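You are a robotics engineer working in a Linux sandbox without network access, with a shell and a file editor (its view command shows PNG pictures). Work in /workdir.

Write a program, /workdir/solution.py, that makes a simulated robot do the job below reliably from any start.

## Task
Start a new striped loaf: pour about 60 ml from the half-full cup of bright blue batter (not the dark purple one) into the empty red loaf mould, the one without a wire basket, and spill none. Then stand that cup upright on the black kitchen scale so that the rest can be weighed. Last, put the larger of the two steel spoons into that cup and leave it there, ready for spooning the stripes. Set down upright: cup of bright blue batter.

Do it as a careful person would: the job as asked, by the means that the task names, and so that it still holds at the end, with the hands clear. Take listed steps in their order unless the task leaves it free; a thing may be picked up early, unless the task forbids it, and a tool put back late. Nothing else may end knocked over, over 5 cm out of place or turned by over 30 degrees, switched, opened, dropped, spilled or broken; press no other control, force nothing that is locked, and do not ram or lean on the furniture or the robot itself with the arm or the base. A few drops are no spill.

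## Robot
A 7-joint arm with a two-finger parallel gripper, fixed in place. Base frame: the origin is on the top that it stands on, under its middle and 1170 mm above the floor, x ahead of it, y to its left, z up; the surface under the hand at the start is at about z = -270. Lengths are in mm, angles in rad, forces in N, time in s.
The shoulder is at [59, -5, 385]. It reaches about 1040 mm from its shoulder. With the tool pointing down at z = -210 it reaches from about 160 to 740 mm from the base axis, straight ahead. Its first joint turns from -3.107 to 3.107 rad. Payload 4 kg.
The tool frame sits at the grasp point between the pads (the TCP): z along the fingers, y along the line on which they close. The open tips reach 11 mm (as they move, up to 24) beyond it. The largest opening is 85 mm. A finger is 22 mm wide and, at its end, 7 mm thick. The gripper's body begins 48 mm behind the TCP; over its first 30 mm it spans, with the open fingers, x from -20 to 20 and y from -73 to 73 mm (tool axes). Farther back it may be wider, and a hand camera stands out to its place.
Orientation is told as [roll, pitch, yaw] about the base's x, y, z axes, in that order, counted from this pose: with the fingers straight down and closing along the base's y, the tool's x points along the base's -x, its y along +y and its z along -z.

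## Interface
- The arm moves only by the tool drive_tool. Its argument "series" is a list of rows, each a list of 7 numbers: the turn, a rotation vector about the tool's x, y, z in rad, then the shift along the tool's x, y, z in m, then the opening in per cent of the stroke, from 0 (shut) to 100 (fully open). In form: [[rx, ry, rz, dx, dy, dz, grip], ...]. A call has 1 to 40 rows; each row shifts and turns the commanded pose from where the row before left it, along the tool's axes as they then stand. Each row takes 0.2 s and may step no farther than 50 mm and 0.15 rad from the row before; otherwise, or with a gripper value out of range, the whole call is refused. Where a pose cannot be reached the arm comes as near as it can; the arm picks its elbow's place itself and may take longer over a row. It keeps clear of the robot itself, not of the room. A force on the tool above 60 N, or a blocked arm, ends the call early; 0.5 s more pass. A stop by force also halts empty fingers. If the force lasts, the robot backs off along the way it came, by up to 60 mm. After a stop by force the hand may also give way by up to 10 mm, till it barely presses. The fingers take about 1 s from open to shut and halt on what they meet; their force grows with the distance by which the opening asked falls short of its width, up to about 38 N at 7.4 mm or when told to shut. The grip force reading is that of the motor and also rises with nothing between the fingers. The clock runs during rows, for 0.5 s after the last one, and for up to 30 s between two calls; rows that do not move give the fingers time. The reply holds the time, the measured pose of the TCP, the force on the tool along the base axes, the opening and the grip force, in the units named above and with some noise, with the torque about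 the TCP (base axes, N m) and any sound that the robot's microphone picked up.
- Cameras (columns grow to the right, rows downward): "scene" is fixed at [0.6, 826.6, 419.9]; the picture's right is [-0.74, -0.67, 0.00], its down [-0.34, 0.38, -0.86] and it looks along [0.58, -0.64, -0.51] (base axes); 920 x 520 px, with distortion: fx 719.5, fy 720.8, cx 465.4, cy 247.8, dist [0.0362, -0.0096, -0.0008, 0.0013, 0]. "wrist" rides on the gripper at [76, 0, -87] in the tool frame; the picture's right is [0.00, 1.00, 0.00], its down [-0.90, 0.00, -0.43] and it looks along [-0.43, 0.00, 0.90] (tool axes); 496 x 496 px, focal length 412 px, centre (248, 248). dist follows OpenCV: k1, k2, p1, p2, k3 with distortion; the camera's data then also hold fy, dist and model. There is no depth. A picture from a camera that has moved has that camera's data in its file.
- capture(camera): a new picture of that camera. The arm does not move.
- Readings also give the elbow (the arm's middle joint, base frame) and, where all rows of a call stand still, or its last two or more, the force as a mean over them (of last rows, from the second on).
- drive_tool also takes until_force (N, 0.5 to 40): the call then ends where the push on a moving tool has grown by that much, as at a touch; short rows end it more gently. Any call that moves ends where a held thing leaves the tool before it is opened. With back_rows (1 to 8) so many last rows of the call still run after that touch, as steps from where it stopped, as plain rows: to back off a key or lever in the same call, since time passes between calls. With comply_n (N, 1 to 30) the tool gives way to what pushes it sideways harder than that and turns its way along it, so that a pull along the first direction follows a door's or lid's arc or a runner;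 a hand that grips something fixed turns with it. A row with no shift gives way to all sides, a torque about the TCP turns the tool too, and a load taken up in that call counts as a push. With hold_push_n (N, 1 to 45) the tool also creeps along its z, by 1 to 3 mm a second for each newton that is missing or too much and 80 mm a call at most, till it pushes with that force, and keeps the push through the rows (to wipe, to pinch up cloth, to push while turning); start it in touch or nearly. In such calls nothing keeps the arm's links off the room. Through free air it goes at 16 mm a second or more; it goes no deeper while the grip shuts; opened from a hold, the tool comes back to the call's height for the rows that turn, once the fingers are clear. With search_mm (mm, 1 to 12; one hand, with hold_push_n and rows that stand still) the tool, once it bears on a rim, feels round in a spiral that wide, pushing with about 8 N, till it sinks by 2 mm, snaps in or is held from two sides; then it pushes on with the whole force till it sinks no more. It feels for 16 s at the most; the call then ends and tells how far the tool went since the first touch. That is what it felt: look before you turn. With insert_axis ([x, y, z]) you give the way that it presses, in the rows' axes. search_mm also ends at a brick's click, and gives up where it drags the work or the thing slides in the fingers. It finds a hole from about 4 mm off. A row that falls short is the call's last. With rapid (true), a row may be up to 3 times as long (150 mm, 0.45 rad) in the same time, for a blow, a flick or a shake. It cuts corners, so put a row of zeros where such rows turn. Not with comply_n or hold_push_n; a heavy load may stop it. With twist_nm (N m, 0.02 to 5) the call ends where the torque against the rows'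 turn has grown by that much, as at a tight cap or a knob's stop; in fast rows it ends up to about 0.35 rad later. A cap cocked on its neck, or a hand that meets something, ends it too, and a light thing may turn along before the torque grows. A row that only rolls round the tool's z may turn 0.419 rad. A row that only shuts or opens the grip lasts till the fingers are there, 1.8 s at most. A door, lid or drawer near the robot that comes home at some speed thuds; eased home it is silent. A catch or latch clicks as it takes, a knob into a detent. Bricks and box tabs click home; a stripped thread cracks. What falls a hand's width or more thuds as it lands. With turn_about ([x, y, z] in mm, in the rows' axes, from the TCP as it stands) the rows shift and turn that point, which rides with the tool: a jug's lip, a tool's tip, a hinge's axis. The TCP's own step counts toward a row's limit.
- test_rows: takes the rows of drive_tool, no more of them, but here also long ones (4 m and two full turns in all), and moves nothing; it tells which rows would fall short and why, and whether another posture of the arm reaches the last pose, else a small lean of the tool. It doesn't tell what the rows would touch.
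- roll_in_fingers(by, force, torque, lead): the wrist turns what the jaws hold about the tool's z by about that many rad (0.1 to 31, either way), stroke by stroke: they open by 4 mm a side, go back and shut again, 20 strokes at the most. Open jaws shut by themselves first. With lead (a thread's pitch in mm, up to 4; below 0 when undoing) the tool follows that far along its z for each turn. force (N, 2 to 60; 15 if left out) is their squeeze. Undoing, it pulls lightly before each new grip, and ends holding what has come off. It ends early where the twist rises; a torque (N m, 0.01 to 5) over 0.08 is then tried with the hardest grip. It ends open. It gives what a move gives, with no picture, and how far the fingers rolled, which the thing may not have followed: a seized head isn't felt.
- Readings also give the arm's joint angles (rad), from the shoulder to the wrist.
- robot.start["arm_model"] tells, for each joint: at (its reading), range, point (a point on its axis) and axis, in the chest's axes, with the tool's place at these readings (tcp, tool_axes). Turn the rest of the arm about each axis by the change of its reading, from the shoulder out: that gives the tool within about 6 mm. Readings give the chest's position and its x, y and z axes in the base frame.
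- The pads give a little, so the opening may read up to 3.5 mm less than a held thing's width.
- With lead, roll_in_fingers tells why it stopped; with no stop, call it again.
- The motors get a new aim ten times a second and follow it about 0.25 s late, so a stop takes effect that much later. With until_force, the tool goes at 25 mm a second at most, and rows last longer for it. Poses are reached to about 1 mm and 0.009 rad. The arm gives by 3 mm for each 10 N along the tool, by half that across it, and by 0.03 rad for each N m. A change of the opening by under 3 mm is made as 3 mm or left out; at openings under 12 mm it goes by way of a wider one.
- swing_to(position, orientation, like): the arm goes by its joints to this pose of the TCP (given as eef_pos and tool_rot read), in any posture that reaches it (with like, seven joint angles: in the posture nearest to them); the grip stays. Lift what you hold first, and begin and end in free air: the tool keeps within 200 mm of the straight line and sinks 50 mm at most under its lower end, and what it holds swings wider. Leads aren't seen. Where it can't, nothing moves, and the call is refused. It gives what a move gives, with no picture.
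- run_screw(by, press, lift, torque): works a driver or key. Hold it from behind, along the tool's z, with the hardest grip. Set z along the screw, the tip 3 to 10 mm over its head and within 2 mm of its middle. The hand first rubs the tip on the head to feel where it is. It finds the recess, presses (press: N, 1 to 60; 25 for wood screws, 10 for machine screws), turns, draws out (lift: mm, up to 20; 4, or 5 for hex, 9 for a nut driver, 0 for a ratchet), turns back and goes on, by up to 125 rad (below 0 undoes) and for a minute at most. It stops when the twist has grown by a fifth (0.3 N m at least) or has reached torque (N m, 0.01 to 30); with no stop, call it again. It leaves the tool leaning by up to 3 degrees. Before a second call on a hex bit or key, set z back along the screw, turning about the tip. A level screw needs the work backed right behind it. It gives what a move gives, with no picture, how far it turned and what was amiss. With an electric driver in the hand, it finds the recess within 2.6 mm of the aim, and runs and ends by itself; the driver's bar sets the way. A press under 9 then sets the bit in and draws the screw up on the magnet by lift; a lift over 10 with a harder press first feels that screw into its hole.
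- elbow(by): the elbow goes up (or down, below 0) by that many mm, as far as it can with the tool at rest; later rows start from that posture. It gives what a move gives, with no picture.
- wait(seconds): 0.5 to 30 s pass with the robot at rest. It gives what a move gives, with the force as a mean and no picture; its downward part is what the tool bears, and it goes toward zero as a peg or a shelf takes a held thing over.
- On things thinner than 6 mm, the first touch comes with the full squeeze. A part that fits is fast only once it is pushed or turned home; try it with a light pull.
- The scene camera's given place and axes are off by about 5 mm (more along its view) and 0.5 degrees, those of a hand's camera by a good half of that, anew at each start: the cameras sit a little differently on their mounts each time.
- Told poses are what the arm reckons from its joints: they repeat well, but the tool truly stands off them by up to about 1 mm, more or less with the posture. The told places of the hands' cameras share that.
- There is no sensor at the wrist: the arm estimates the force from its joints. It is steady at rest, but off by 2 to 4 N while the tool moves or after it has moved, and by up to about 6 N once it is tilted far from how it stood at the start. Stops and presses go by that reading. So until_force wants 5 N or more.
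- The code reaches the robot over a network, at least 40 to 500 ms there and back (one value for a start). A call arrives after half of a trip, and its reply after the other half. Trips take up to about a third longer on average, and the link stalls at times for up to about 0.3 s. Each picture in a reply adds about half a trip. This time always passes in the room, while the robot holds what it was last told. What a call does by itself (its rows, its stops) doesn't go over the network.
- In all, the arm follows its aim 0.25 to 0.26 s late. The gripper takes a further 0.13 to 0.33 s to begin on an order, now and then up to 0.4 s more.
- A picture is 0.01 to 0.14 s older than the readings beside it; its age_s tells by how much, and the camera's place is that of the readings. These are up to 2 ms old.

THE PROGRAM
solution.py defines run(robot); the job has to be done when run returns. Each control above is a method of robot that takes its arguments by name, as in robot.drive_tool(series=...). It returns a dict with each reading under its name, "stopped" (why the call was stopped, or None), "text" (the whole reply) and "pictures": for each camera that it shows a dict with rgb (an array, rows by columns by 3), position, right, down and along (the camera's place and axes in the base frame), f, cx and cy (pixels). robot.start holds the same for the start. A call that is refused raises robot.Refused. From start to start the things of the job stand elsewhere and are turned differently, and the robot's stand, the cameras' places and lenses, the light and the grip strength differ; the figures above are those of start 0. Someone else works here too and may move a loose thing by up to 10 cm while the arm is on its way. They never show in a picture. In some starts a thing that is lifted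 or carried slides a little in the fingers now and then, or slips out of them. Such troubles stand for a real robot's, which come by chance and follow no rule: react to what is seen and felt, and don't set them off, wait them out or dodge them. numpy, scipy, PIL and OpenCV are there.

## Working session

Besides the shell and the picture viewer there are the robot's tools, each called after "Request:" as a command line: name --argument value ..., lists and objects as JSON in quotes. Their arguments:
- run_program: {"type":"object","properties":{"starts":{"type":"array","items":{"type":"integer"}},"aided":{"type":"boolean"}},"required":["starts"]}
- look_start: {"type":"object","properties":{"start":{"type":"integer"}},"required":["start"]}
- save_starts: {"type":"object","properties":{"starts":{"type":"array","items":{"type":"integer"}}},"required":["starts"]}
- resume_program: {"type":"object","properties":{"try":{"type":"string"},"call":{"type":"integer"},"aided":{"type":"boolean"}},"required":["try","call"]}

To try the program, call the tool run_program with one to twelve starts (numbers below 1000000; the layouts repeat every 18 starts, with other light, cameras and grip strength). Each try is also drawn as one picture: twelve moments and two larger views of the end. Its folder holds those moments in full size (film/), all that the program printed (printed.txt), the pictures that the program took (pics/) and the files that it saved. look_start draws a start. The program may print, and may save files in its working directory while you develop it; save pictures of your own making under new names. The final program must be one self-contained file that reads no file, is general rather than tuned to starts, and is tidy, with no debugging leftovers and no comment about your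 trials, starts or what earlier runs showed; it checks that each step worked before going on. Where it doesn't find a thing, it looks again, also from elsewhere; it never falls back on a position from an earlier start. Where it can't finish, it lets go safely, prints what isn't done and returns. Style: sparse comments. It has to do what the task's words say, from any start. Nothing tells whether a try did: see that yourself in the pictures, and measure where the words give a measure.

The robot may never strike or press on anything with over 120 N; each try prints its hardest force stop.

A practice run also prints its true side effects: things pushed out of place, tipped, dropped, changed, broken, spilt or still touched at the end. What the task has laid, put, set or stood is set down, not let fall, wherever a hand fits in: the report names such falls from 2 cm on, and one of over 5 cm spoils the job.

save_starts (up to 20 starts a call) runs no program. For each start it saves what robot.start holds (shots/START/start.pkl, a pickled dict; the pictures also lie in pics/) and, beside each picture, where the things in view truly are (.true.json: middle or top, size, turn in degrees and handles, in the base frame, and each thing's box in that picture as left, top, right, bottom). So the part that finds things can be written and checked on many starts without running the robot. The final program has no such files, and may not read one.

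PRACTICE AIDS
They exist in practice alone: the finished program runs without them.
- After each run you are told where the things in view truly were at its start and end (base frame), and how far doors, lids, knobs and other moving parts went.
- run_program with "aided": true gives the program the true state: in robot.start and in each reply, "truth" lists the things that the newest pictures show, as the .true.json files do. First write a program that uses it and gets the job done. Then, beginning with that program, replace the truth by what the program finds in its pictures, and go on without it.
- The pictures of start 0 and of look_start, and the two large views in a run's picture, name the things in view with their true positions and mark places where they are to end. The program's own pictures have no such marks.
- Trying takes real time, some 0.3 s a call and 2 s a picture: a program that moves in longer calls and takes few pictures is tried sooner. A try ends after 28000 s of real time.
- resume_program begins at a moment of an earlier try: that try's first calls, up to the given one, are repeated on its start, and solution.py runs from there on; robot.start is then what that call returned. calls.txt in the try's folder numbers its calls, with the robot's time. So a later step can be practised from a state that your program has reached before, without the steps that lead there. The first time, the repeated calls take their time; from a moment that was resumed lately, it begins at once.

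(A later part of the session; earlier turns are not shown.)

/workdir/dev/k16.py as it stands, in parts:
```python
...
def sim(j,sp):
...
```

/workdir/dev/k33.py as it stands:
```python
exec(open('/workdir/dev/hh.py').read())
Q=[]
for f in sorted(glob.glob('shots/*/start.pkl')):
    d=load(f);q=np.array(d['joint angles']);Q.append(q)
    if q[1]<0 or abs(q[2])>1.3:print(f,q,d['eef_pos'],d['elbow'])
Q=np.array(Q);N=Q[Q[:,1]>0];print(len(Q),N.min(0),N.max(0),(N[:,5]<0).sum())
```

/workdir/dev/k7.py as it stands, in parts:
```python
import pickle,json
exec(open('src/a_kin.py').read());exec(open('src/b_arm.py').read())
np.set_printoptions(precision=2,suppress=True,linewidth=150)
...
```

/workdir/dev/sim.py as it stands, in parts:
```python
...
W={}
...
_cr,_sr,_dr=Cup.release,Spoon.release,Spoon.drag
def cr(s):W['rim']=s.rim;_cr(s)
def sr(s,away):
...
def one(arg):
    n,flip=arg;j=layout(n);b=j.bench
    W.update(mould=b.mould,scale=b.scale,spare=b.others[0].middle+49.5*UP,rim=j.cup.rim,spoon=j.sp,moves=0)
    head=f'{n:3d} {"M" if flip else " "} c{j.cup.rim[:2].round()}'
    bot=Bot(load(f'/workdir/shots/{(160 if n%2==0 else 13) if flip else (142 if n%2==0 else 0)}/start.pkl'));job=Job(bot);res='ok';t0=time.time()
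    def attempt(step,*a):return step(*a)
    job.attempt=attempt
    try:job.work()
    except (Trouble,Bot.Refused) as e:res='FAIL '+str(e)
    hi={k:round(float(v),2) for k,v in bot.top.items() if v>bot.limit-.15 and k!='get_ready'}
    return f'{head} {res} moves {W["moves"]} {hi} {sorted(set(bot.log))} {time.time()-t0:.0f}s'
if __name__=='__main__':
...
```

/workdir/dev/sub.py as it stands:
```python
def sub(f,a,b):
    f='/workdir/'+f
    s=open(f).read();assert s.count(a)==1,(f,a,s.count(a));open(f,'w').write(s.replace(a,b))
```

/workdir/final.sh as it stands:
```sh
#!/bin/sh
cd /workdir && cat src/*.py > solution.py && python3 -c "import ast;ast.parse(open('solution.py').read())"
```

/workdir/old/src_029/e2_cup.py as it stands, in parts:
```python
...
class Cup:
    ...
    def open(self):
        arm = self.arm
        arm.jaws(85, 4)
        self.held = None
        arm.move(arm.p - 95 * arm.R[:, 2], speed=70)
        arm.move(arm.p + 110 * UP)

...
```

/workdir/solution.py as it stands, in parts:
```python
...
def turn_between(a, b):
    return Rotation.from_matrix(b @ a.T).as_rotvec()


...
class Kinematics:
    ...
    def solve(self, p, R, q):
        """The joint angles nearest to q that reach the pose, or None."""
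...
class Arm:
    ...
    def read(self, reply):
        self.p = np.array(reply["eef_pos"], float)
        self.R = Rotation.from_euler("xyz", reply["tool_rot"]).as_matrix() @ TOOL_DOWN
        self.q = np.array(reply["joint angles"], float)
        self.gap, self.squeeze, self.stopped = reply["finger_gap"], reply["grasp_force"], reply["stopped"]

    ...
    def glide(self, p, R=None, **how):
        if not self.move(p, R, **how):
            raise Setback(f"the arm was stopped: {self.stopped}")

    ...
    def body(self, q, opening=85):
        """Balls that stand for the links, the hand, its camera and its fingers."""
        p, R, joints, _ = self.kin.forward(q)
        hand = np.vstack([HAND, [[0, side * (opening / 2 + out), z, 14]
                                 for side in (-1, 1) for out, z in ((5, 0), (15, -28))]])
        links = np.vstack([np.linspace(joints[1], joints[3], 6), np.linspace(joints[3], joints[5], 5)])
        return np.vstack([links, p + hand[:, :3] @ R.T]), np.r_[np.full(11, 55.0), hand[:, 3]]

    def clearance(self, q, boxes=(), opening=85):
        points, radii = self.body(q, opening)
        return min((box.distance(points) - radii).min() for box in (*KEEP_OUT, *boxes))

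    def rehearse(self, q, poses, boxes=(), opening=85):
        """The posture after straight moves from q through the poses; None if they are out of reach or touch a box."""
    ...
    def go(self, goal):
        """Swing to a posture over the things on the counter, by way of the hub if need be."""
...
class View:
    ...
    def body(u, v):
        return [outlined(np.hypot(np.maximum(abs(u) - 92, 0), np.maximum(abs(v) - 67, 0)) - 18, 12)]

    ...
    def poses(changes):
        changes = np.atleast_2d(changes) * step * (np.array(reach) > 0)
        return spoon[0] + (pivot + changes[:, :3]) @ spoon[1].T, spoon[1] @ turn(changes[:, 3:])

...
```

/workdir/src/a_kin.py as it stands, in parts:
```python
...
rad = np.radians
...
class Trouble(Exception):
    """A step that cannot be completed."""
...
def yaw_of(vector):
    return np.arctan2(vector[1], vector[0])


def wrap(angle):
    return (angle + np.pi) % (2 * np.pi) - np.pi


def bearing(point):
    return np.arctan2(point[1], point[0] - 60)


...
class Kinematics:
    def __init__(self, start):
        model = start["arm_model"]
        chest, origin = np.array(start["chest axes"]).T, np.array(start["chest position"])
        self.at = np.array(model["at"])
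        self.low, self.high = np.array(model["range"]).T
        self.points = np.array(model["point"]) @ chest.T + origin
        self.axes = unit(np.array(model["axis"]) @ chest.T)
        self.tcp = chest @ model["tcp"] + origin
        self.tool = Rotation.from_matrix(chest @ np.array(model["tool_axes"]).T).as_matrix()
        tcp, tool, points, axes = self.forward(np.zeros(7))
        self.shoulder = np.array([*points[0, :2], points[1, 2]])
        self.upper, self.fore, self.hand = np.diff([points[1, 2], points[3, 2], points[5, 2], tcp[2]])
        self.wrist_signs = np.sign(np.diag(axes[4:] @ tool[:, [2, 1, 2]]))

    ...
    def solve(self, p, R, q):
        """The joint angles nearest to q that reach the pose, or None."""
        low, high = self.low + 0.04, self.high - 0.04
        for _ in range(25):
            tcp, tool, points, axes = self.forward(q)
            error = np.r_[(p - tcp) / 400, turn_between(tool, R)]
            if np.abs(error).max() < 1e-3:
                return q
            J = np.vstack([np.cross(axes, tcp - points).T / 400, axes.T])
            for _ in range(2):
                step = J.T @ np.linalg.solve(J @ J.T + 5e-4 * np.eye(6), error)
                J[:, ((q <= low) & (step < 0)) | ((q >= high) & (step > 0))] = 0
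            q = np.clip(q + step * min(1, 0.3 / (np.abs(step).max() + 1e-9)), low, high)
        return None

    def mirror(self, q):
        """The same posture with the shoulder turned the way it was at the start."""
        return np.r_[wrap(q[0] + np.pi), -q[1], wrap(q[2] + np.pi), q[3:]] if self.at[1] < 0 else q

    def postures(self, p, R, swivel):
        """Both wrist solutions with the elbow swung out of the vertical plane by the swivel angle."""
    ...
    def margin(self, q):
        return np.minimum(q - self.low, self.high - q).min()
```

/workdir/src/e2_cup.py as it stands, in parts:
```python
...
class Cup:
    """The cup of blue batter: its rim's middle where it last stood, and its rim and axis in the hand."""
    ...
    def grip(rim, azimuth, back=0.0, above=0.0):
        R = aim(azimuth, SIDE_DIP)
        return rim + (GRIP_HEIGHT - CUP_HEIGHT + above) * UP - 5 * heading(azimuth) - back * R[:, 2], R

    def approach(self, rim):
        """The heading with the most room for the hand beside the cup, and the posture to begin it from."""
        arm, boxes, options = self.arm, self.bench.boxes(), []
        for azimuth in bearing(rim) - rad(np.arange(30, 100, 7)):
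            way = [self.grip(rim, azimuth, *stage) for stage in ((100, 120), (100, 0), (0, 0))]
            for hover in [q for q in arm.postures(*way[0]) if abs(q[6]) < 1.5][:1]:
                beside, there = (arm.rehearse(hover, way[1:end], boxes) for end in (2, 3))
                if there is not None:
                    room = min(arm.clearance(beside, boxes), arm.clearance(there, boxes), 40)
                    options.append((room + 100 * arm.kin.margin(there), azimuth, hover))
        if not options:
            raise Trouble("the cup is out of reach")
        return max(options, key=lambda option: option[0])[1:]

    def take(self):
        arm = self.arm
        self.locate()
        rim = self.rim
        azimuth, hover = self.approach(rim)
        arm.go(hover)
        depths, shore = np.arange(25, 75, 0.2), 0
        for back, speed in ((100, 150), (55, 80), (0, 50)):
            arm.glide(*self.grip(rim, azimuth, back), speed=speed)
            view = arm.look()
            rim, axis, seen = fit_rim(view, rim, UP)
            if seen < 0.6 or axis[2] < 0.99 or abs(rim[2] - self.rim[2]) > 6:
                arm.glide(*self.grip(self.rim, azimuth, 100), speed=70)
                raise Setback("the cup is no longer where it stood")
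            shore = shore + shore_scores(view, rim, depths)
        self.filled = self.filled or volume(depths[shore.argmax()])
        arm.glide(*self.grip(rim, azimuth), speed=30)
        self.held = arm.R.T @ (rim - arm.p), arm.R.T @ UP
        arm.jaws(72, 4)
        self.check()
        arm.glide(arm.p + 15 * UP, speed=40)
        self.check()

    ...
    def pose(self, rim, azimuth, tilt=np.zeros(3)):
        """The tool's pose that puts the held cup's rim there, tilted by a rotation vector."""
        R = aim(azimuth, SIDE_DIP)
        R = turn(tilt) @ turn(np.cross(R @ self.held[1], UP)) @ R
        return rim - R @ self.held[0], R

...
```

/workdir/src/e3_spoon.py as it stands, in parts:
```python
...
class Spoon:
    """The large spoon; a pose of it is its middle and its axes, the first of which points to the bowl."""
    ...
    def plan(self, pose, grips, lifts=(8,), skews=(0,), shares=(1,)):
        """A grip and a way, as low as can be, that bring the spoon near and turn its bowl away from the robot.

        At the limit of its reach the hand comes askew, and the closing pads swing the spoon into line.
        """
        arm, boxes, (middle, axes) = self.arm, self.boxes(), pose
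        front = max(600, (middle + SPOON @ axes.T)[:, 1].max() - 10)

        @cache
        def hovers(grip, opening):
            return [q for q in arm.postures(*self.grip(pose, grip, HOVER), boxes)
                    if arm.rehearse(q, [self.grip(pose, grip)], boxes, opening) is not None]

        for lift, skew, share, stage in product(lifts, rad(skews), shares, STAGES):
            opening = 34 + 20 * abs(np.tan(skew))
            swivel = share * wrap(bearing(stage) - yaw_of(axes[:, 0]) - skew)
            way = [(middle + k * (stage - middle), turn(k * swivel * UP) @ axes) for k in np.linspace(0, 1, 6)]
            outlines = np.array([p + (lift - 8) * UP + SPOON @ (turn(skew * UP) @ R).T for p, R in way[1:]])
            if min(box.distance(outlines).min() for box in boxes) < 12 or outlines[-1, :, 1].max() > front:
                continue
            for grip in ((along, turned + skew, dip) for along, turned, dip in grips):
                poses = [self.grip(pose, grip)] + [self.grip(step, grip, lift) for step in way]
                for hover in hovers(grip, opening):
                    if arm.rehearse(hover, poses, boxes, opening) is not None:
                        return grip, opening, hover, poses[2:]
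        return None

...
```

```bash
cd /workdir && python3 - <<'EOF'
exec(open('dev/sub.py').read())
sub('src/a_kin.py','''        self.low, self.high = np.array(model["range"]).T
''','''        self.low, self.high = np.array(model["range"]).T
        # Where the first joint brings the upper arm too near the robot's own body.
        self.stop = 1.66 - np.pi if self.at[1] < 0 else 1.82
''')
sub('src/a_kin.py','''        low, high = self.low + 0.04, self.high - 0.04
''','''        low, high = self.low + 0.04, np.r_[self.stop, self.high[1:] - 0.04]
        q = np.clip(q, low, high)
''')
sub('src/a_kin.py','np.r_[wrap(q[0] + np.pi), -q[1], wrap(q[2] + np.pi), q[3:]]','np.r_[q[0] - np.pi, -q[1], q[2] - np.pi, q[3:]]')
sub('src/e2_cup.py','''        """The heading with the most room for the hand beside the cup, and the posture to begin it from."""
        arm, boxes, options = self.arm, self.bench.boxes(), []
        for azimuth in bearing(rim) - rad(np.arange(30, 100, 7)):
            way = [self.grip(rim, azimuth, *stage) for stage in ((100, 120), (100, 0), (0, 0))]
            for hover in [q for q in arm.postures(*way[0]) if abs(q[6]) < 1.5][:1]:
                beside, there = (arm.rehearse(hover, way[1:end], boxes) for end in (2, 3))
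                if there is not None:
                    room = min(arm.clearance(beside, boxes), arm.clearance(there, boxes), 40)
                    options.append((room + 100 * arm.kin.margin(there), azimuth, hover))
        if not options:
            raise Trouble("the cup is out of reach")
        return max(options, key=lambda option: option[0])[1:]
''','''        """The heading with the most room for the hand, how far back it comes down, and the posture above there."""
        arm, boxes, options = self.arm, self.bench.boxes(), []
        for back in (100, 60):
            for azimuth in bearing(rim) - rad(np.arange(30, 100, 7)):
                way = [self.grip(rim, azimuth, *stage) for stage in ((back, 120), (back, 0), (0, 0))]
                for hover in [q for q in arm.postures(*way[0]) if abs(q[6]) < 1.5][:1]:
                    beside, there = (arm.rehearse(hover, way[1:end], boxes) for end in (2, 3))
                    if there is not None:
                        room = min(arm.clearance(beside, boxes), arm.clearance(there, boxes), 40)
                        options.append((room + 100 * arm.kin.margin(there), azimuth, back, hover))
            if options:
                return max(options, key=lambda option: option[0])[1:]
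        raise Trouble("the cup is out of reach")
''')
sub('src/e2_cup.py','''        azimuth, hover = self.approach(rim)
        arm.go(hover)
        depths, shore = np.arange(25, 75, 0.2), 0
        for back, speed in ((100, 150), (55, 80), (0, 50)):
''','''        azimuth, first, hover = self.approach(rim)
        arm.go(hover)
        depths, shore = np.arange(25, 75, 0.2), 0
        for back, speed in ((first, 150), (0.55 * first, 80), (0, 50)):
''')
sub('src/e2_cup.py','arm.glide(*self.grip(self.rim, azimuth, 100), speed=70)','arm.glide(*self.grip(self.rim, azimuth, first), speed=70)')
sub('dev/sim.py',"def cr(s):","_ap=Cup.approach\ndef ap(s,rim):\n    r=_ap(s,rim);W.setdefault('ap',[]).append((round(np.degrees(r[0])),r[1]));return r\nCup.approach=ap\ndef cr(s):")
sub('dev/sim.py',"moves=0)","moves=0,ap=[])")
sub('dev/sim.py',"{res} moves","{res} {W[\"ap\"]} moves")
EOF
OMP_NUM_THREADS=1 OPENBLAS_NUM_THREADS=1 timeout 500 python3 dev/sim.py 0 18 2>&1 | cut -c1-220
```

```text
  0   c[441. 386.] ok [(-6, 100), (-45, 100)] moves 3 {'peer': 1.81} [] 2s
  0 M c[441. 386.] ok [(-13, 100), (-52, 100)] moves 3 {'peer': 1.66, 'take': 1.66, 'fetch': 1.62} [] 2s
  1   c[450. 420.] ok [(3, 100), (-49, 100)] moves 2 {'peer': 1.81} [] 2s
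  1 M c[450. 420.] ok [(10, 100), (-42, 100)] moves 2 {'peer': 1.7, 'take': 1.66, 'fetch': 1.68} ['limit:peer', 'refused:peer'] 2s
  2   c[500. 370.] ok [(3, 100), (-45, 100)] moves 1 {'peer': 1.81} [] 1s
  2 M c[500. 370.] ok [(-4, 100), (-52, 100)] moves 1 {'peer': 1.66, 'take': 1.66} [] 1s
  3   c[500. 370.] ok [(3, 100), (-45, 100)] moves 2 {'peer': 1.81} [] 1s
  3 M c[500. 370.] ok [(-4, 100), (-52, 100)] moves 2 {'peer': 1.66, 'take': 1.7, 'fetch': 1.7} ['limit:fetch', 'limit:take'] 2s
  4   c[481. 382.] ok [(-2, 100), (-45, 100)] moves 2 {'peer': 1.81} [] 1s
  4 M c[481. 382.] ok [(-2, 100), (-52, 100)] moves 2 {'peer': 1.66, 'take': 1.64, 'fetch': 1.62} [] 1s
  5   c[427. 384.] ok [(-5, 100), (-45, 100)] moves 3 {'peer': 1.81} [] 2s
  5 M c[427. 384.] ok [(-19, 100), (-52, 100)] moves 3 {'peer': 1.66, 'take': 1.68, 'fetch': 1.68} [] 2s
  6   c[469. 373.] ok [(-2, 100), (-45, 100)] moves 2 {'peer': 1.81} [] 2s
  6 M c[469. 373.] ok [(-2, 100), (-52, 100)] moves 2 {'peer': 1.66, 'take': 1.65} [] 2s
  7   c[371. 372.] ok [(-8, 100), (-49, 100)] moves 2 {'peer': 1.81, 'take': 1.79} [] 1s
  7 M c[371. 372.] ok [(-29, 100), (-56, 100)] moves 2 {'peer': 1.66, 'take': 1.66, 'fetch': 1.62} ['refused:take'] 1s
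  8   c[456. 434.] ok [(4, 100), (-49, 100)] moves 2 {'peer': 1.81} [] 1s
  8 M c[456. 434.] ok [(18, 100), (-42, 100)] moves 2 {'peer': 1.7, 'take': 1.63} ['limit:peer', 'refused:peer'] 2s
  9   c[500. 435.] ok [(1, 100), (-46, 100)] moves 1 {'peer': 1.81} [] 1s
  9 M c[500. 435.] ok [(8, 100), (-32, 100)] moves 1 {'peer': 1.66, 'take': 1.66} [] 1s
 10   c[500. 370.] ok [(3, 100), (-45, 100)] moves 1 {'peer': 1.81} [] 1s
 10 M c[500. 370.] ok [(-4, 100), (-52, 100)] moves 1 {'peer': 1.66, 'take': 1.66} [] 1s
 11   c[332. 374.] ok [(-18, 100), (-49, 100)] moves 1 {'peer': 1.81, 'take': 1.81, 'bring_to_mould': 1.7} [] 1s
 11 M c[332. 374.] ok [(-32, 60), (-56, 100)] moves 1 {'peer': 1.66, 'take': 1.66, 'bring_to_mould': 1.56, 'fetch': 1.7} ['limit:fetch', 'refused:take'] 1s
 12   c[387. 384.] ok [(-15, 100), (-45, 100)] moves 1 {'peer': 1.81, 'take': 1.71} [] 1s
 12 M c[387. 384.] ok [(-22, 100), (-52, 100)] moves 1 {'peer': 1.66, 'take': 1.66, 'fetch': 1.7, 'put_in_cup': 1.7} ['limit:fetch', 'limit:put_in_cup', 'refused:take'] 1s
 13   c[452. 382.] ok [(0, 100), (-45, 100)] moves 2 {'peer': 1.81} [] 2s
 13 M c[452. 382.] ok [(-7, 100), (-52, 100)] moves 2 {'peer': 1.7, 'take': 1.66, 'fetch': 1.67} ['limit:peer', 'refused:peer'] 2s
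 14   c[396. 384.] ok [(-9, 100), (-45, 100)] moves 1 {'peer': 1.81, 'take': 1.72} [] 1s
 14 M c[396. 384.] ok [(-23, 100), (-52, 100)] moves 1 {'peer': 1.66, 'take': 1.66} ['refused:take'] 1s
 15   c[500. 370.] ok [(3, 100), (-45, 100)] moves 2 {'peer': 1.81} [] 1s
 15 M c[500. 370.] ok [(-4, 100), (-52, 100)] moves 2 {'peer': 1.66, 'take': 1.66} [] 1s
 16   c[325. 376.] ok [(-17, 100), (-49, 100)] moves 2 {'peer': 1.81, 'take': 1.82, 'bring_to_mould': 1.72} [] 2s
 16 M c[325. 376.] ok [(-31, 60), (-56, 100)] moves 3 {'peer': 1.66, 'take': 1.66, 'bring_to_mould': 1.58, 'fetch': 1.62} ['refused:take'] 2s
 17   c[450. 370.] ok [(-8, 100), (-49, 100)] moves 1 {'peer': 1.81} [] 1s
 17 M c[450. 370.] ok [(-8, 100), (-56, 100)] moves 1 {'peer': 1.66, 'take': 1.66, 'fetch': 1.7, 'put_in_cup': 1.7} ['limit:fetch', 'limit:put_in_cup'] 1s
```

```bash
cd /workdir && python3 - <<'EOF'
exec(open('dev/sub.py').read())
sub('dev/sim.py',"W.setdefault('ap',[]).append((round(np.degrees(r[0])),r[1]));return r","a=s.arm;bx=s.bench.boxes();w=[s.grip(rim,r[0],r[1]),s.grip(rim,r[0])];W['ap'].append((round(np.degrees(r[0])),r[1],round(min(a.clearance(a.rehearse(r[2],w[:k],bx),bx) for k in(1,2)))));return r")
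EOF
export OMP_NUM_THREADS=1 OPENBLAS_NUM_THREADS=1; timeout 200 python3 dev/sim.py 0 18 2>&1 | cut -d'm' -f1 | paste - - | cut -c1-150; timeout 350 python3 dev/sim.py 18 140 > /tmp/rnd.txt 2>&1; wc -l /tmp/rnd.txt; grep -E "FAIL|short|Error" /tmp/rnd.txt | cut -c1-230
```

```text
  0   c[441. 386.] ok [(-6, 100, 33), (-45, 100, 40)] 	  0 M c[441. 386.] ok [(-13, 100, 34), (-52, 100, 42)] 
  1   c[450. 420.] ok [(3, 100, 25), (-49, 100, 42)] 	  1 M c[450. 420.] ok [(10, 100, 25), (-42, 100, 42)] 
  2   c[500. 370.] ok [(3, 100, 25), (-45, 100, 40)] 	  2 M c[500. 370.] ok [(-4, 100, 25), (-52, 100, 42)] 
  3   c[500. 370.] ok [(3, 100, 25), (-45, 100, 40)] 	  3 M c[500. 370.] ok [(-4, 100, 25), (-52, 100, 42)] 
  4   c[481. 382.] ok [(-2, 100, 30), (-45, 100, 40)] 	  4 M c[481. 382.] ok [(-2, 100, 30), (-52, 100, 42)] 
  5   c[427. 384.] ok [(-5, 100, 32), (-45, 100, 40)] 	  5 M c[427. 384.] ok [(-19, 100, 34), (-52, 100, 42)] 
  6   c[469. 373.] ok [(-2, 100, 26), (-45, 100, 40)] 	  6 M c[469. 373.] ok [(-2, 100, 26), (-52, 100, 42)] 
  7   c[371. 372.] ok [(-8, 100, 26), (-49, 100, 42)] 	  7 M c[371. 372.] ok [(-29, 100, 29), (-56, 100, 42)] 
  8   c[456. 434.] ok [(4, 100, 31), (-49, 100, 42)] 	  8 M c[456. 434.] ok [(18, 100, 33), (-42, 100, 42)] 
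  9   c[500. 435.] ok [(1, 100, 32), (-46, 100, 42)] 	  9 M c[500. 435.] ok [(8, 100, 32), (-32, 100, 42)] 
 10   c[500. 370.] ok [(3, 100, 25), (-45, 100, 40)] 	 10 M c[500. 370.] ok [(-4, 100, 25), (-52, 100, 42)] 
 11   c[332. 374.] ok [(-18, 100, 28), (-49, 100, 42)] 	 11 M c[332. 374.] ok [(-32, 60, 31), (-56, 100, 42)] 
 12   c[387. 384.] ok [(-15, 100, 33), (-45, 100, 40)] 	 12 M c[387. 384.] ok [(-22, 100, 35), (-52, 100, 42)] 
 13   c[452. 382.] ok [(0, 100, 30), (-45, 100, 40)] 	 13 M c[452. 382.] ok [(-7, 100, 31), (-52, 100, 42)] 
 14   c[396. 384.] ok [(-9, 100, 32), (-45, 100, 40)] 	 14 M c[396. 384.] ok [(-23, 100, 35), (-52, 100, 42)] 
 15   c[500. 370.] ok [(3, 100, 25), (-45, 100, 40)] 	 15 M c[500. 370.] ok [(-4, 100, 25), (-52, 100, 42)] 
 16   c[325. 376.] ok [(-17, 100, 29), (-49, 100, 42)] 	 16 M c[325. 376.] ok [(-31, 60, 32), (-56, 100, 42)] 
 17   c[450. 370.] ok [(-8, 100, 25), (-49, 100, 42)] 	 17 M c[450. 370.] ok [(-8, 100, 25), (-56, 100, 42)] 
244 /tmp/rnd.txt
 52 M c[316. 395.] FAIL the cup is out of reach [] moves 0 {'peer': 1.66} [] 1s
 55 M c[331. 456.] FAIL the cup is out of reach [] moves 0 {'peer': 1.66} [] 1s
 62   c[330. 452.] FAIL the spoon could not be brought within reach [(-6, 100, 37), (-49, 100, 42)] moves 7 {'peer': 1.81, 'take': 1.82, 'bring_to_mould': 1.7} [] 2s
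 62 M c[330. 452.] FAIL the cup is out of reach [] moves 0 {'peer': 1.66} [] 1s
 65 M c[319. 417.] FAIL the cup is out of reach [] moves 0 {'peer': 1.66} [] 1s
 69 M c[472. 391.] ok [(0, 100, 36), (-52, 100, 42)] moves 3 {'peer': 1.66, 'take': 1.7, 'fetch': 1.7} ['limit:fetch', 'limit:take', 'short:take'] 2s
 73 M c[364. 432.] ok [(-17, 60, 32), (-42, 100, 42)] moves 1 {'peer': 1.66, 'take': 1.66, 'bring_to_mould': 1.57, 'fetch': 1.7} ['limit:fetch', 'refused:take', 'short:fetch'] 1s
 88 M c[326. 397.] FAIL the cup is out of reach [] moves 0 {'peer': 1.66} [] 1s
 89 M c[318. 395.] FAIL the cup is out of reach [] moves 0 {'peer': 1.66} [] 1s
106 M c[338. 413.] FAIL the cup is out of reach [] moves 0 {'peer': 1.66} [] 1s
119 M c[336. 407.] FAIL the cup is out of reach [] moves 0 {'peer': 1.66} [] 1s
124 M c[338. 419.] FAIL the cup is out of reach [] moves 0 {'peer': 1.66} [] 1s
127 M c[341. 467.] FAIL the cup is out of reach [] moves 0 {'peer': 1.66} [] 1s
```

```bash
cd /workdir && export OMP_NUM_THREADS=1 OPENBLAS_NUM_THREADS=1; cat > dev/k36.py <<'EOF'
exec(open('/workdir/dev/sim.py').read().split("if __name__=='__main__':\n    ns=")[0])
_f=Spoon.fetch
def f(s,pose,grip,opening,hover,way):
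    print('  fetch',pose[0][:2].round(),round(np.degrees(yaw_of(pose[1][:,0]))),np.round(np.degrees(grip[1:])),grip[0],'->',way[-1][0].round(),hover);_f(s,pose,grip,opening,hover,way)
Spoon.fetch=f
print(one((int(sys.argv[1]),int(sys.argv[2]))),W['mould'].middle,W['scale'].middle)
EOF
python3 dev/k36.py 62 0; sed -i 's/for back in (100, 60):/for back in (100, 60, 40):/' src/e2_cup.py; python3 dev/sim.py l 52,55,62,65,88,89,106,119,124,127 1 | cut -c1-200; sed -i 's/for back in (100, 60, 40):/for back in (100, 60):/' src/e2_cup.py; awk '{for(i=1;i<=NF;i++)if($i=="moves")c[$2=="M"?"M":"N", $(i+1)]++}END{for(k in c)print k,c[k]}' /tmp/rnd.txt | sort | tr '\n' ';'
```

```text
  fetch [496. 566.] 168 [192.  58.] 0 -> [ 465.  545. -235.] [ 1.16  1.55  0.09  0.88  0.77  0.63 -1.79]
  fetch [470. 545.] 180 [180.  70.] 0 -> [ 467.  545. -235.] [ 1.1   1.48  0.09  0.96  0.4   0.58 -1.43]
  fetch [470. 545.] 180 [180.  70.] 0 -> [ 467.  545. -235.] [ 1.1   1.48  0.09  0.96  0.4   0.58 -1.43]
  fetch [470. 545.] 180 [180.  70.] 0 -> [ 467.  545. -235.] [ 1.1   1.48  0.09  0.96  0.4   0.58 -1.43]
  fetch [470. 545.] 180 [180.  70.] 0 -> [ 467.  545. -235.] [ 1.1   1.48  0.09  0.96  0.4   0.58 -1.43]
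  fetch [470. 545.] 180 [180.  70.] 0 -> [ 467.  545. -235.] [ 1.1   1.48  0.09  0.96  0.4   0.58 -1.43]
 62   c[330. 452.] FAIL the spoon could not be brought within reach [(-6, 100, 37), (-49, 100, 42)] moves 7 {'peer': 1.81, 'take': 1.82, 'bring_to_mould': 1.7} [] 3s [ 631.54  439.   -222.5 ] [ 370.   250.  -260.5]
 52 M c[316. 395.] ok [(-29, 40, 42), (-56, 100, 42)] moves 2 {'peer': 1.66, 'take': 1.66, 'bring_to_mould': 1.59, 'fetch': 1.57} ['refused:take'] 2s
 55 M c[331. 456.] FAIL the cup is out of reach [] moves 0 {'peer': 1.66} [] 1s
 62 M c[330. 452.] FAIL the cup is out of reach [] moves 0 {'peer': 1.66} [] 1s
 65 M c[319. 417.] FAIL the cup is out of reach [] moves 0 {'peer': 1.66} [] 1s
 88 M c[326. 397.] FAIL the cup is out of reach [] moves 0 {'peer': 1.66} [] 1s
 89 M c[318. 395.] ok [(-29, 40, 42), (-56, 100, 42)] moves 2 {'peer': 1.7, 'take': 1.66, 'bring_to_mould': 1.59} ['limit:peer', 'refused:peer', 'refused:take'] 3s
106 M c[338. 413.] ok [(-23, 40, 42), (-56, 100, 42)] moves 2 {'peer': 1.66, 'take': 1.66, 'bring_to_mould': 1.59, 'fetch': 1.62} ['refused:take'] 2s
119 M c[336. 407.] ok [(-23, 40, 42), (-56, 100, 42)] moves 1 {'peer': 1.66, 'take': 1.66, 'bring_to_mould': 1.59, 'fetch': 1.7} ['limit:fetch', 'refused:take'] 2s
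124 M c[338. 419.] ok [(-23, 40, 42), (-56, 100, 42)] moves 2 {'peer': 1.66, 'take': 1.66, 'bring_to_mould': 1.58} ['refused:take'] 2s
127 M c[341. 467.] ok [(29, 40, 42), (-42, 100, 42)] moves 2 {'peer': 1.66, 'take': 1.69, 'bring_to_mould': 1.63, 'fetch': 1.62} ['refused:take'] 2s
M0 10;M1 35;M2 53;M3 22;M4 2;N1 37;N2 60;N3 22;N4 2;N7 1;
```

```bash
cd /workdir && export OMP_NUM_THREADS=1 OPENBLAS_NUM_THREADS=1; sed -i 's/for back in (100, 60):/for back in (100, 60, 48):/' src/e2_cup.py; python3 dev/sim.py l 52,55,62,65,88,89,106,119,124,127 1 | cut -c1-90; sed -i 's/for back in (100, 60, 48):/for back in (100, 60):/' src/e2_cup.py
python3 - <<'EOF'
exec(open('dev/sub.py').read())
sub('src/e3_spoon.py','''            opening = 34 + 20 * abs(np.tan(skew))
''','''            if share == 0 and np.linalg.norm(stage - middle) < 30:
                continue
            opening = 34 + 20 * abs(np.tan(skew))
''')
EOF
python3 dev/k36.py 62 0 | cut -c1-150
cat > dev/k37.py <<'EOF'
# how often the mover moved which thing: start truth vs. first wrist looks is not available, so list retry messages
import glob,collections
c=collections.Counter();n=0
for f in glob.glob('/workdir/runs/0[2-4]*_start*/printed.txt'):
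    n+=1
    for l in set(open(f).read().splitlines()):
        if l.startswith(('Trying','Stopping')):c[l[:70]]+=1
print(n);[print(v,k) for k,v in c.most_common(12)]
EOF
python3 dev/k37.py
```

```text
 52 M c[316. 395.] ok [(-29, 48, 42), (-56, 100, 42)] moves 2 {'peer': 1.66, 'take': 1.66,
 55 M c[331. 456.] FAIL the cup is out of reach [] moves 0 {'peer': 1.66} [] 1s
 62 M c[330. 452.] FAIL the cup is out of reach [] moves 0 {'peer': 1.66} [] 1s
 65 M c[319. 417.] FAIL the cup is out of reach [] moves 0 {'peer': 1.66} [] 1s
 88 M c[326. 397.] FAIL the cup is out of reach [] moves 0 {'peer': 1.66} [] 1s
 89 M c[318. 395.] ok [(-29, 48, 42), (-56, 100, 42)] moves 2 {'peer': 1.7, 'take': 1.66, 
106 M c[338. 413.] ok [(-23, 48, 42), (-56, 100, 42)] moves 2 {'peer': 1.66, 'take': 1.66,
119 M c[336. 407.] ok [(-23, 48, 42), (-56, 100, 42)] moves 1 {'peer': 1.66, 'take': 1.66,
124 M c[338. 419.] ok [(-23, 48, 42), (-56, 100, 42)] moves 2 {'peer': 1.66, 'take': 1.66,
127 M c[341. 467.] FAIL the cup is out of reach [] moves 0 {'peer': 1.66} [] 1s
  fetch [496. 566.] 168 [192.  58.] 0 -> [ 465.  545. -235.] [ 1.16  1.55  0.09  0.88  0.77  0.63 -1.79]
  fetch [470. 545.] 180 [180.  70.] 0 -> [ 367.  565. -235.] [ 1.1   1.48  0.09  0.96  0.4   0.58 -1.43]
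  fetch [370. 565.] 180 [ 0. 90.] 0 -> [ 400.  480. -237.] [ 1.1   1.49  0.1   0.86 -0.13  0.8   2.14]
  fetch [400. 480.] 55 [ 0. 45.] -22 -> [ 383.  456. -236.] [ 1.02  1.5   0.08  1.9   0.02 -1.04 -0.11]
 62   c[330. 452.] ok [(-6, 100, 37), (-49, 100, 42)] moves 5 {'peer': 1.81, 'take': 1.82, 'bring_to_mould': 1.7} [] 2s [ 631.54  439.   -222.5 ] [ 37
152
23 Trying again: the spoon is no longer where it lay.
7 Trying again: the arm was stopped: the held thing left the tool; the c
6 Trying again: the arm was stopped: stopped in row 6: the held thing le
5 Trying again: dropped.
5 Trying again: the arm was stopped: the force on the tool passed its li
4 Trying again: the cup is no longer where it stood.
4 Trying again: the spoon has turned in the fingers.
3 Trying again: the arm was stopped: stopped in row 1: the held thing le
2 Trying again: the arm was stopped: stopped in row 4: the held thing le
2 Trying again: the spoon has slid in the fingers.
2 Trying again: the fingers missed the spoon.
1 Stopping: row 1 steps farther than a row can; nothing moved.
```

```bash
cd /workdir && sed -i 's/for back in (100, 60):/for back in (100, 60, 48):/' src/e2_cup.py && python3 -c "
a=[900090+18*k+l for k in range(14) for l in (7,12,14)][:40];print([x%18 for x in a[:3]]);print(a[:20]);print(a[20:])"
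```

```text
[7, 12, 14]
[900097, 900102, 900104, 900115, 900120, 900122, 900133, 900138, 900140, 900151, 900156, 900158, 900169, 900174, 900176, 900187, 900192, 900194, 900205, 900210]
[900212, 900223, 900228, 900230, 900241, 900246, 900248, 900259, 900264, 900266, 900277, 900282, 900284, 900295, 900300, 900302, 900313, 900318, 900320, 900331]
```

Request:
save_starts --starts '[900097,900102,900104,900115,900120,900122,900133,900138,900140,900151,900156,900158,900169,900174,900176,900187,900192,900194,900205,900210]'

```text
shots/900097: start.pkl, pics/000_scene.true.json, pics/000_wrist.true.json
shots/900102: start.pkl, pics/000_scene.true.json, pics/000_wrist.true.json
shots/900104: start.pkl, pics/000_scene.true.json, pics/000_wrist.true.json
shots/900115: start.pkl, pics/000_scene.true.json, pics/000_wrist.true.json
shots/900120: start.pkl, pics/000_scene.true.json, pics/000_wrist.true.json
shots/900122: start.pkl, pics/000_scene.true.json, pics/000_wrist.true.json
shots/900133: start.pkl, pics/000_scene.true.json, pics/000_wrist.true.json
shots/900138: start.pkl, pics/000_scene.true.json, pics/000_wrist.true.json
shots/900140: start.pkl, pics/000_scene.true.json, pics/000_wrist.true.json
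shots/900151: start.pkl, pics/000_scene.true.json, pics/000_wrist.true.json
shots/900156: start.pkl, pics/000_scene.true.json, pics/000_wrist.true.json
shots/900158: start.pkl, pics/000_scene.true.json, pics/000_wrist.true.json
shots/900169: start.pkl, pics/000_scene.true.json, pics/000_wrist.true.json
shots/900174: start.pkl, pics/000_scene.true.json, pics/000_wrist.true.json
shots/900176: start.pkl, pics/000_scene.true.json, pics/000_wrist.true.json
shots/900187: start.pkl, pics/000_scene.true.json, pics/000_wrist.true.json
shots/900192: start.pkl, pics/000_scene.true.json, pics/000_wrist.true.json
shots/900194: start.pkl, pics/000_scene.true.json, pics/000_wrist.true.json
shots/900205: start.pkl, pics/000_scene.true.json, pics/000_wrist.true.json
shots/900210: start.pkl, pics/000_scene.true.json, pics/000_wrist.true.json
```

Request:
save_starts --starts '[900212,900223,900228,900230,900241,900246,900248,900259,900264,900266,900277,900282,900284,900295,900300,900302,900313,900318,900320,900331]'

```text
shots/900212: start.pkl, pics/000_scene.true.json, pics/000_wrist.true.json
shots/900223: start.pkl, pics/000_scene.true.json, pics/000_wrist.true.json
shots/900228: start.pkl, pics/000_scene.true.json, pics/000_wrist.true.json
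shots/900230: start.pkl, pics/000_scene.true.json, pics/000_wrist.true.json
shots/900241: start.pkl, pics/000_scene.true.json, pics/000_wrist.true.json
shots/900246: start.pkl, pics/000_scene.true.json, pics/000_wrist.true.json
shots/900248: start.pkl, pics/000_scene.true.json, pics/000_wrist.true.json
shots/900259: start.pkl, pics/000_scene.true.json, pics/000_wrist.true.json
shots/900264: start.pkl, pics/000_scene.true.json, pics/000_wrist.true.json
shots/900266: start.pkl, pics/000_scene.true.json, pics/000_wrist.true.json
shots/900277: start.pkl, pics/000_scene.true.json, pics/000_wrist.true.json
shots/900282: start.pkl, pics/000_scene.true.json, pics/000_wrist.true.json
shots/900284: start.pkl, pics/000_scene.true.json, pics/000_wrist.true.json
shots/900295: start.pkl, pics/000_scene.true.json, pics/000_wrist.true.json
shots/900300: start.pkl, pics/000_scene.true.json, pics/000_wrist.true.json
shots/900302: start.pkl, pics/000_scene.true.json, pics/000_wrist.true.json
shots/900313: start.pkl, pics/000_scene.true.json, pics/000_wrist.true.json
shots/900318: start.pkl, pics/000_scene.true.json, pics/000_wrist.true.json
shots/900320: start.pkl, pics/000_scene.true.json, pics/000_wrist.true.json
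shots/900331: start.pkl, pics/000_scene.true.json, pics/000_wrist.true.json
```

```bash
cd /workdir && python3 dev/k33.py | awk '{split($1,a,"/"); print a[2]%18, $0}' | cut -c1-110
```

```text
13 shots/13/start.pkl [-2.19 -0.96 -1.95  2.26 -1.25  0.93 -2.06] [369.8, 71.7, 120.1] [251.3, 290.0, 623.0]
16 shots/160/start.pkl [-2.02 -0.98 -1.92  2.25 -1.26  0.96 -2.22] [356.6, 122.2, 120.1] [201.0, 323.0, 614.8]
17 shots/17/start.pkl [-1.99 -0.96 -1.95  2.25 -1.24  0.93 -2.28] [350.8, 135.7, 120.1] [188.1, 323.2, 622.1]
4 shots/4/start.pkl [-2.3  -1.14 -1.79  1.67 -1.15  1.33 -2.41] [535.2, 95.8, 166.3] [305.9, 296.0, 556.0]
13 shots/900031/start.pkl [-2.09 -0.97 -1.93  2.26 -1.25  0.95 -2.15] [362.5, 101.6, 120.2] [222.1, 311.2, 617
2 shots/900038/start.pkl [-2.3  -1.14 -1.79  1.67 -1.15  1.33 -2.41] [535.1, 96.4, 166.5] [305.9, 296.0, 556.1
6 shots/900042/start.pkl [-2.2  -0.95 -1.95  2.26 -1.25  0.93 -2.05] [369.6, 71.5, 120.3] [252.1, 289.0, 622.9
11 shots/900047/start.pkl [-1.98 -0.96 -1.95  2.25 -1.24  0.93 -2.28] [350.4, 137.1, 120.3] [186.0, 323.9, 621
12 shots/900120/start.pkl [-2.15 -0.96 -1.94  2.26 -1.25  0.94 -2.1 ] [366.9, 84.4, 120.0] [239.2, 299.1, 620.
12 shots/900192/start.pkl [-2.32 -1.13 -1.79  1.67 -1.15  1.33 -2.39] [536.9, 85.2, 166.1] [311.9, 290.1, 556.
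7 shots/900277/start.pkl [-2.11 -0.92 -1.95  2.25 -1.21  0.92 -2.17] [364.6, 97.1, 129.0] [222.1, 298.0, 634.1
7 shots/900295/start.pkl [-2.04 -0.98 -1.93  2.25 -1.25  0.96 -2.2 ] [357.9, 116.4, 120.2] [207.0, 320.2, 616.
0 141 [-0.16  0.59 -0.93  0.62 -2.44 -1.36 -2.97] [1.49 1.34 1.24 2.33 2.51 1.48 2.79] 22
```

```bash
cd /workdir && cat > dev/e32.py <<'EOF'


import traceback
_LOG = open("log.txt", "w")
def _where():
    return "/".join(f.name for f in traceback.extract_stack()[:-2] if f.name not in ("<module>", "run", "work", "attempt"))[-70:]
def _log(*a):
    print(*a, file=_LOG, flush=True)
_follow = Arm.follow
def follow(self, poses, **stops):
    ok = _follow(self, poses, **stops)
    d, a = np.linalg.norm(self.p - poses[-1][0]), np.linalg.norm(turn_between(self.R, poses[-1][1]))
    if d > 4 or a > 0.04 or not ok:
        _log("short", _where(), round(d), round(a, 2), self.q.round(2), self.stopped)
    return ok
Arm.follow = follow
_ap = Cup.approach
def ap(self, rim):
    az, back, hover = _ap(self, rim)
    if self.arm.kin.at[1] > 0 and not self.held:
        back = 48
        hover = self.arm.kin.solve(*self.grip(rim, az, back, 120), hover)
    _log("approach", round(np.degrees(az)), back, hover.round(2))
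    return az, back, hover
Cup.approach = ap
class Spy:
    def __init__(self, robot):
        self._r = robot
    def __getattr__(self, name):
        return getattr(self._r, name)
    def swing_to(self, **kw):
        try:
            r = self._r.swing_to(**kw)
        except self._r.Refused:
            _log("refused", _where(), np.round(kw["like"], 2)); raise
        if np.abs(np.array(r["joint angles"]) - kw["like"]).max() > 0.35:
            _log("other", _where(), np.round(kw["like"], 2), np.round(r["joint angles"], 2))
        return r
_run = run
def run(robot):
    np.set_printoptions(suppress=True, linewidth=200)
    _run(Spy(robot))
EOF
cat src/*.py dev/e32.py > solution.py
```

```text
(no output)
```

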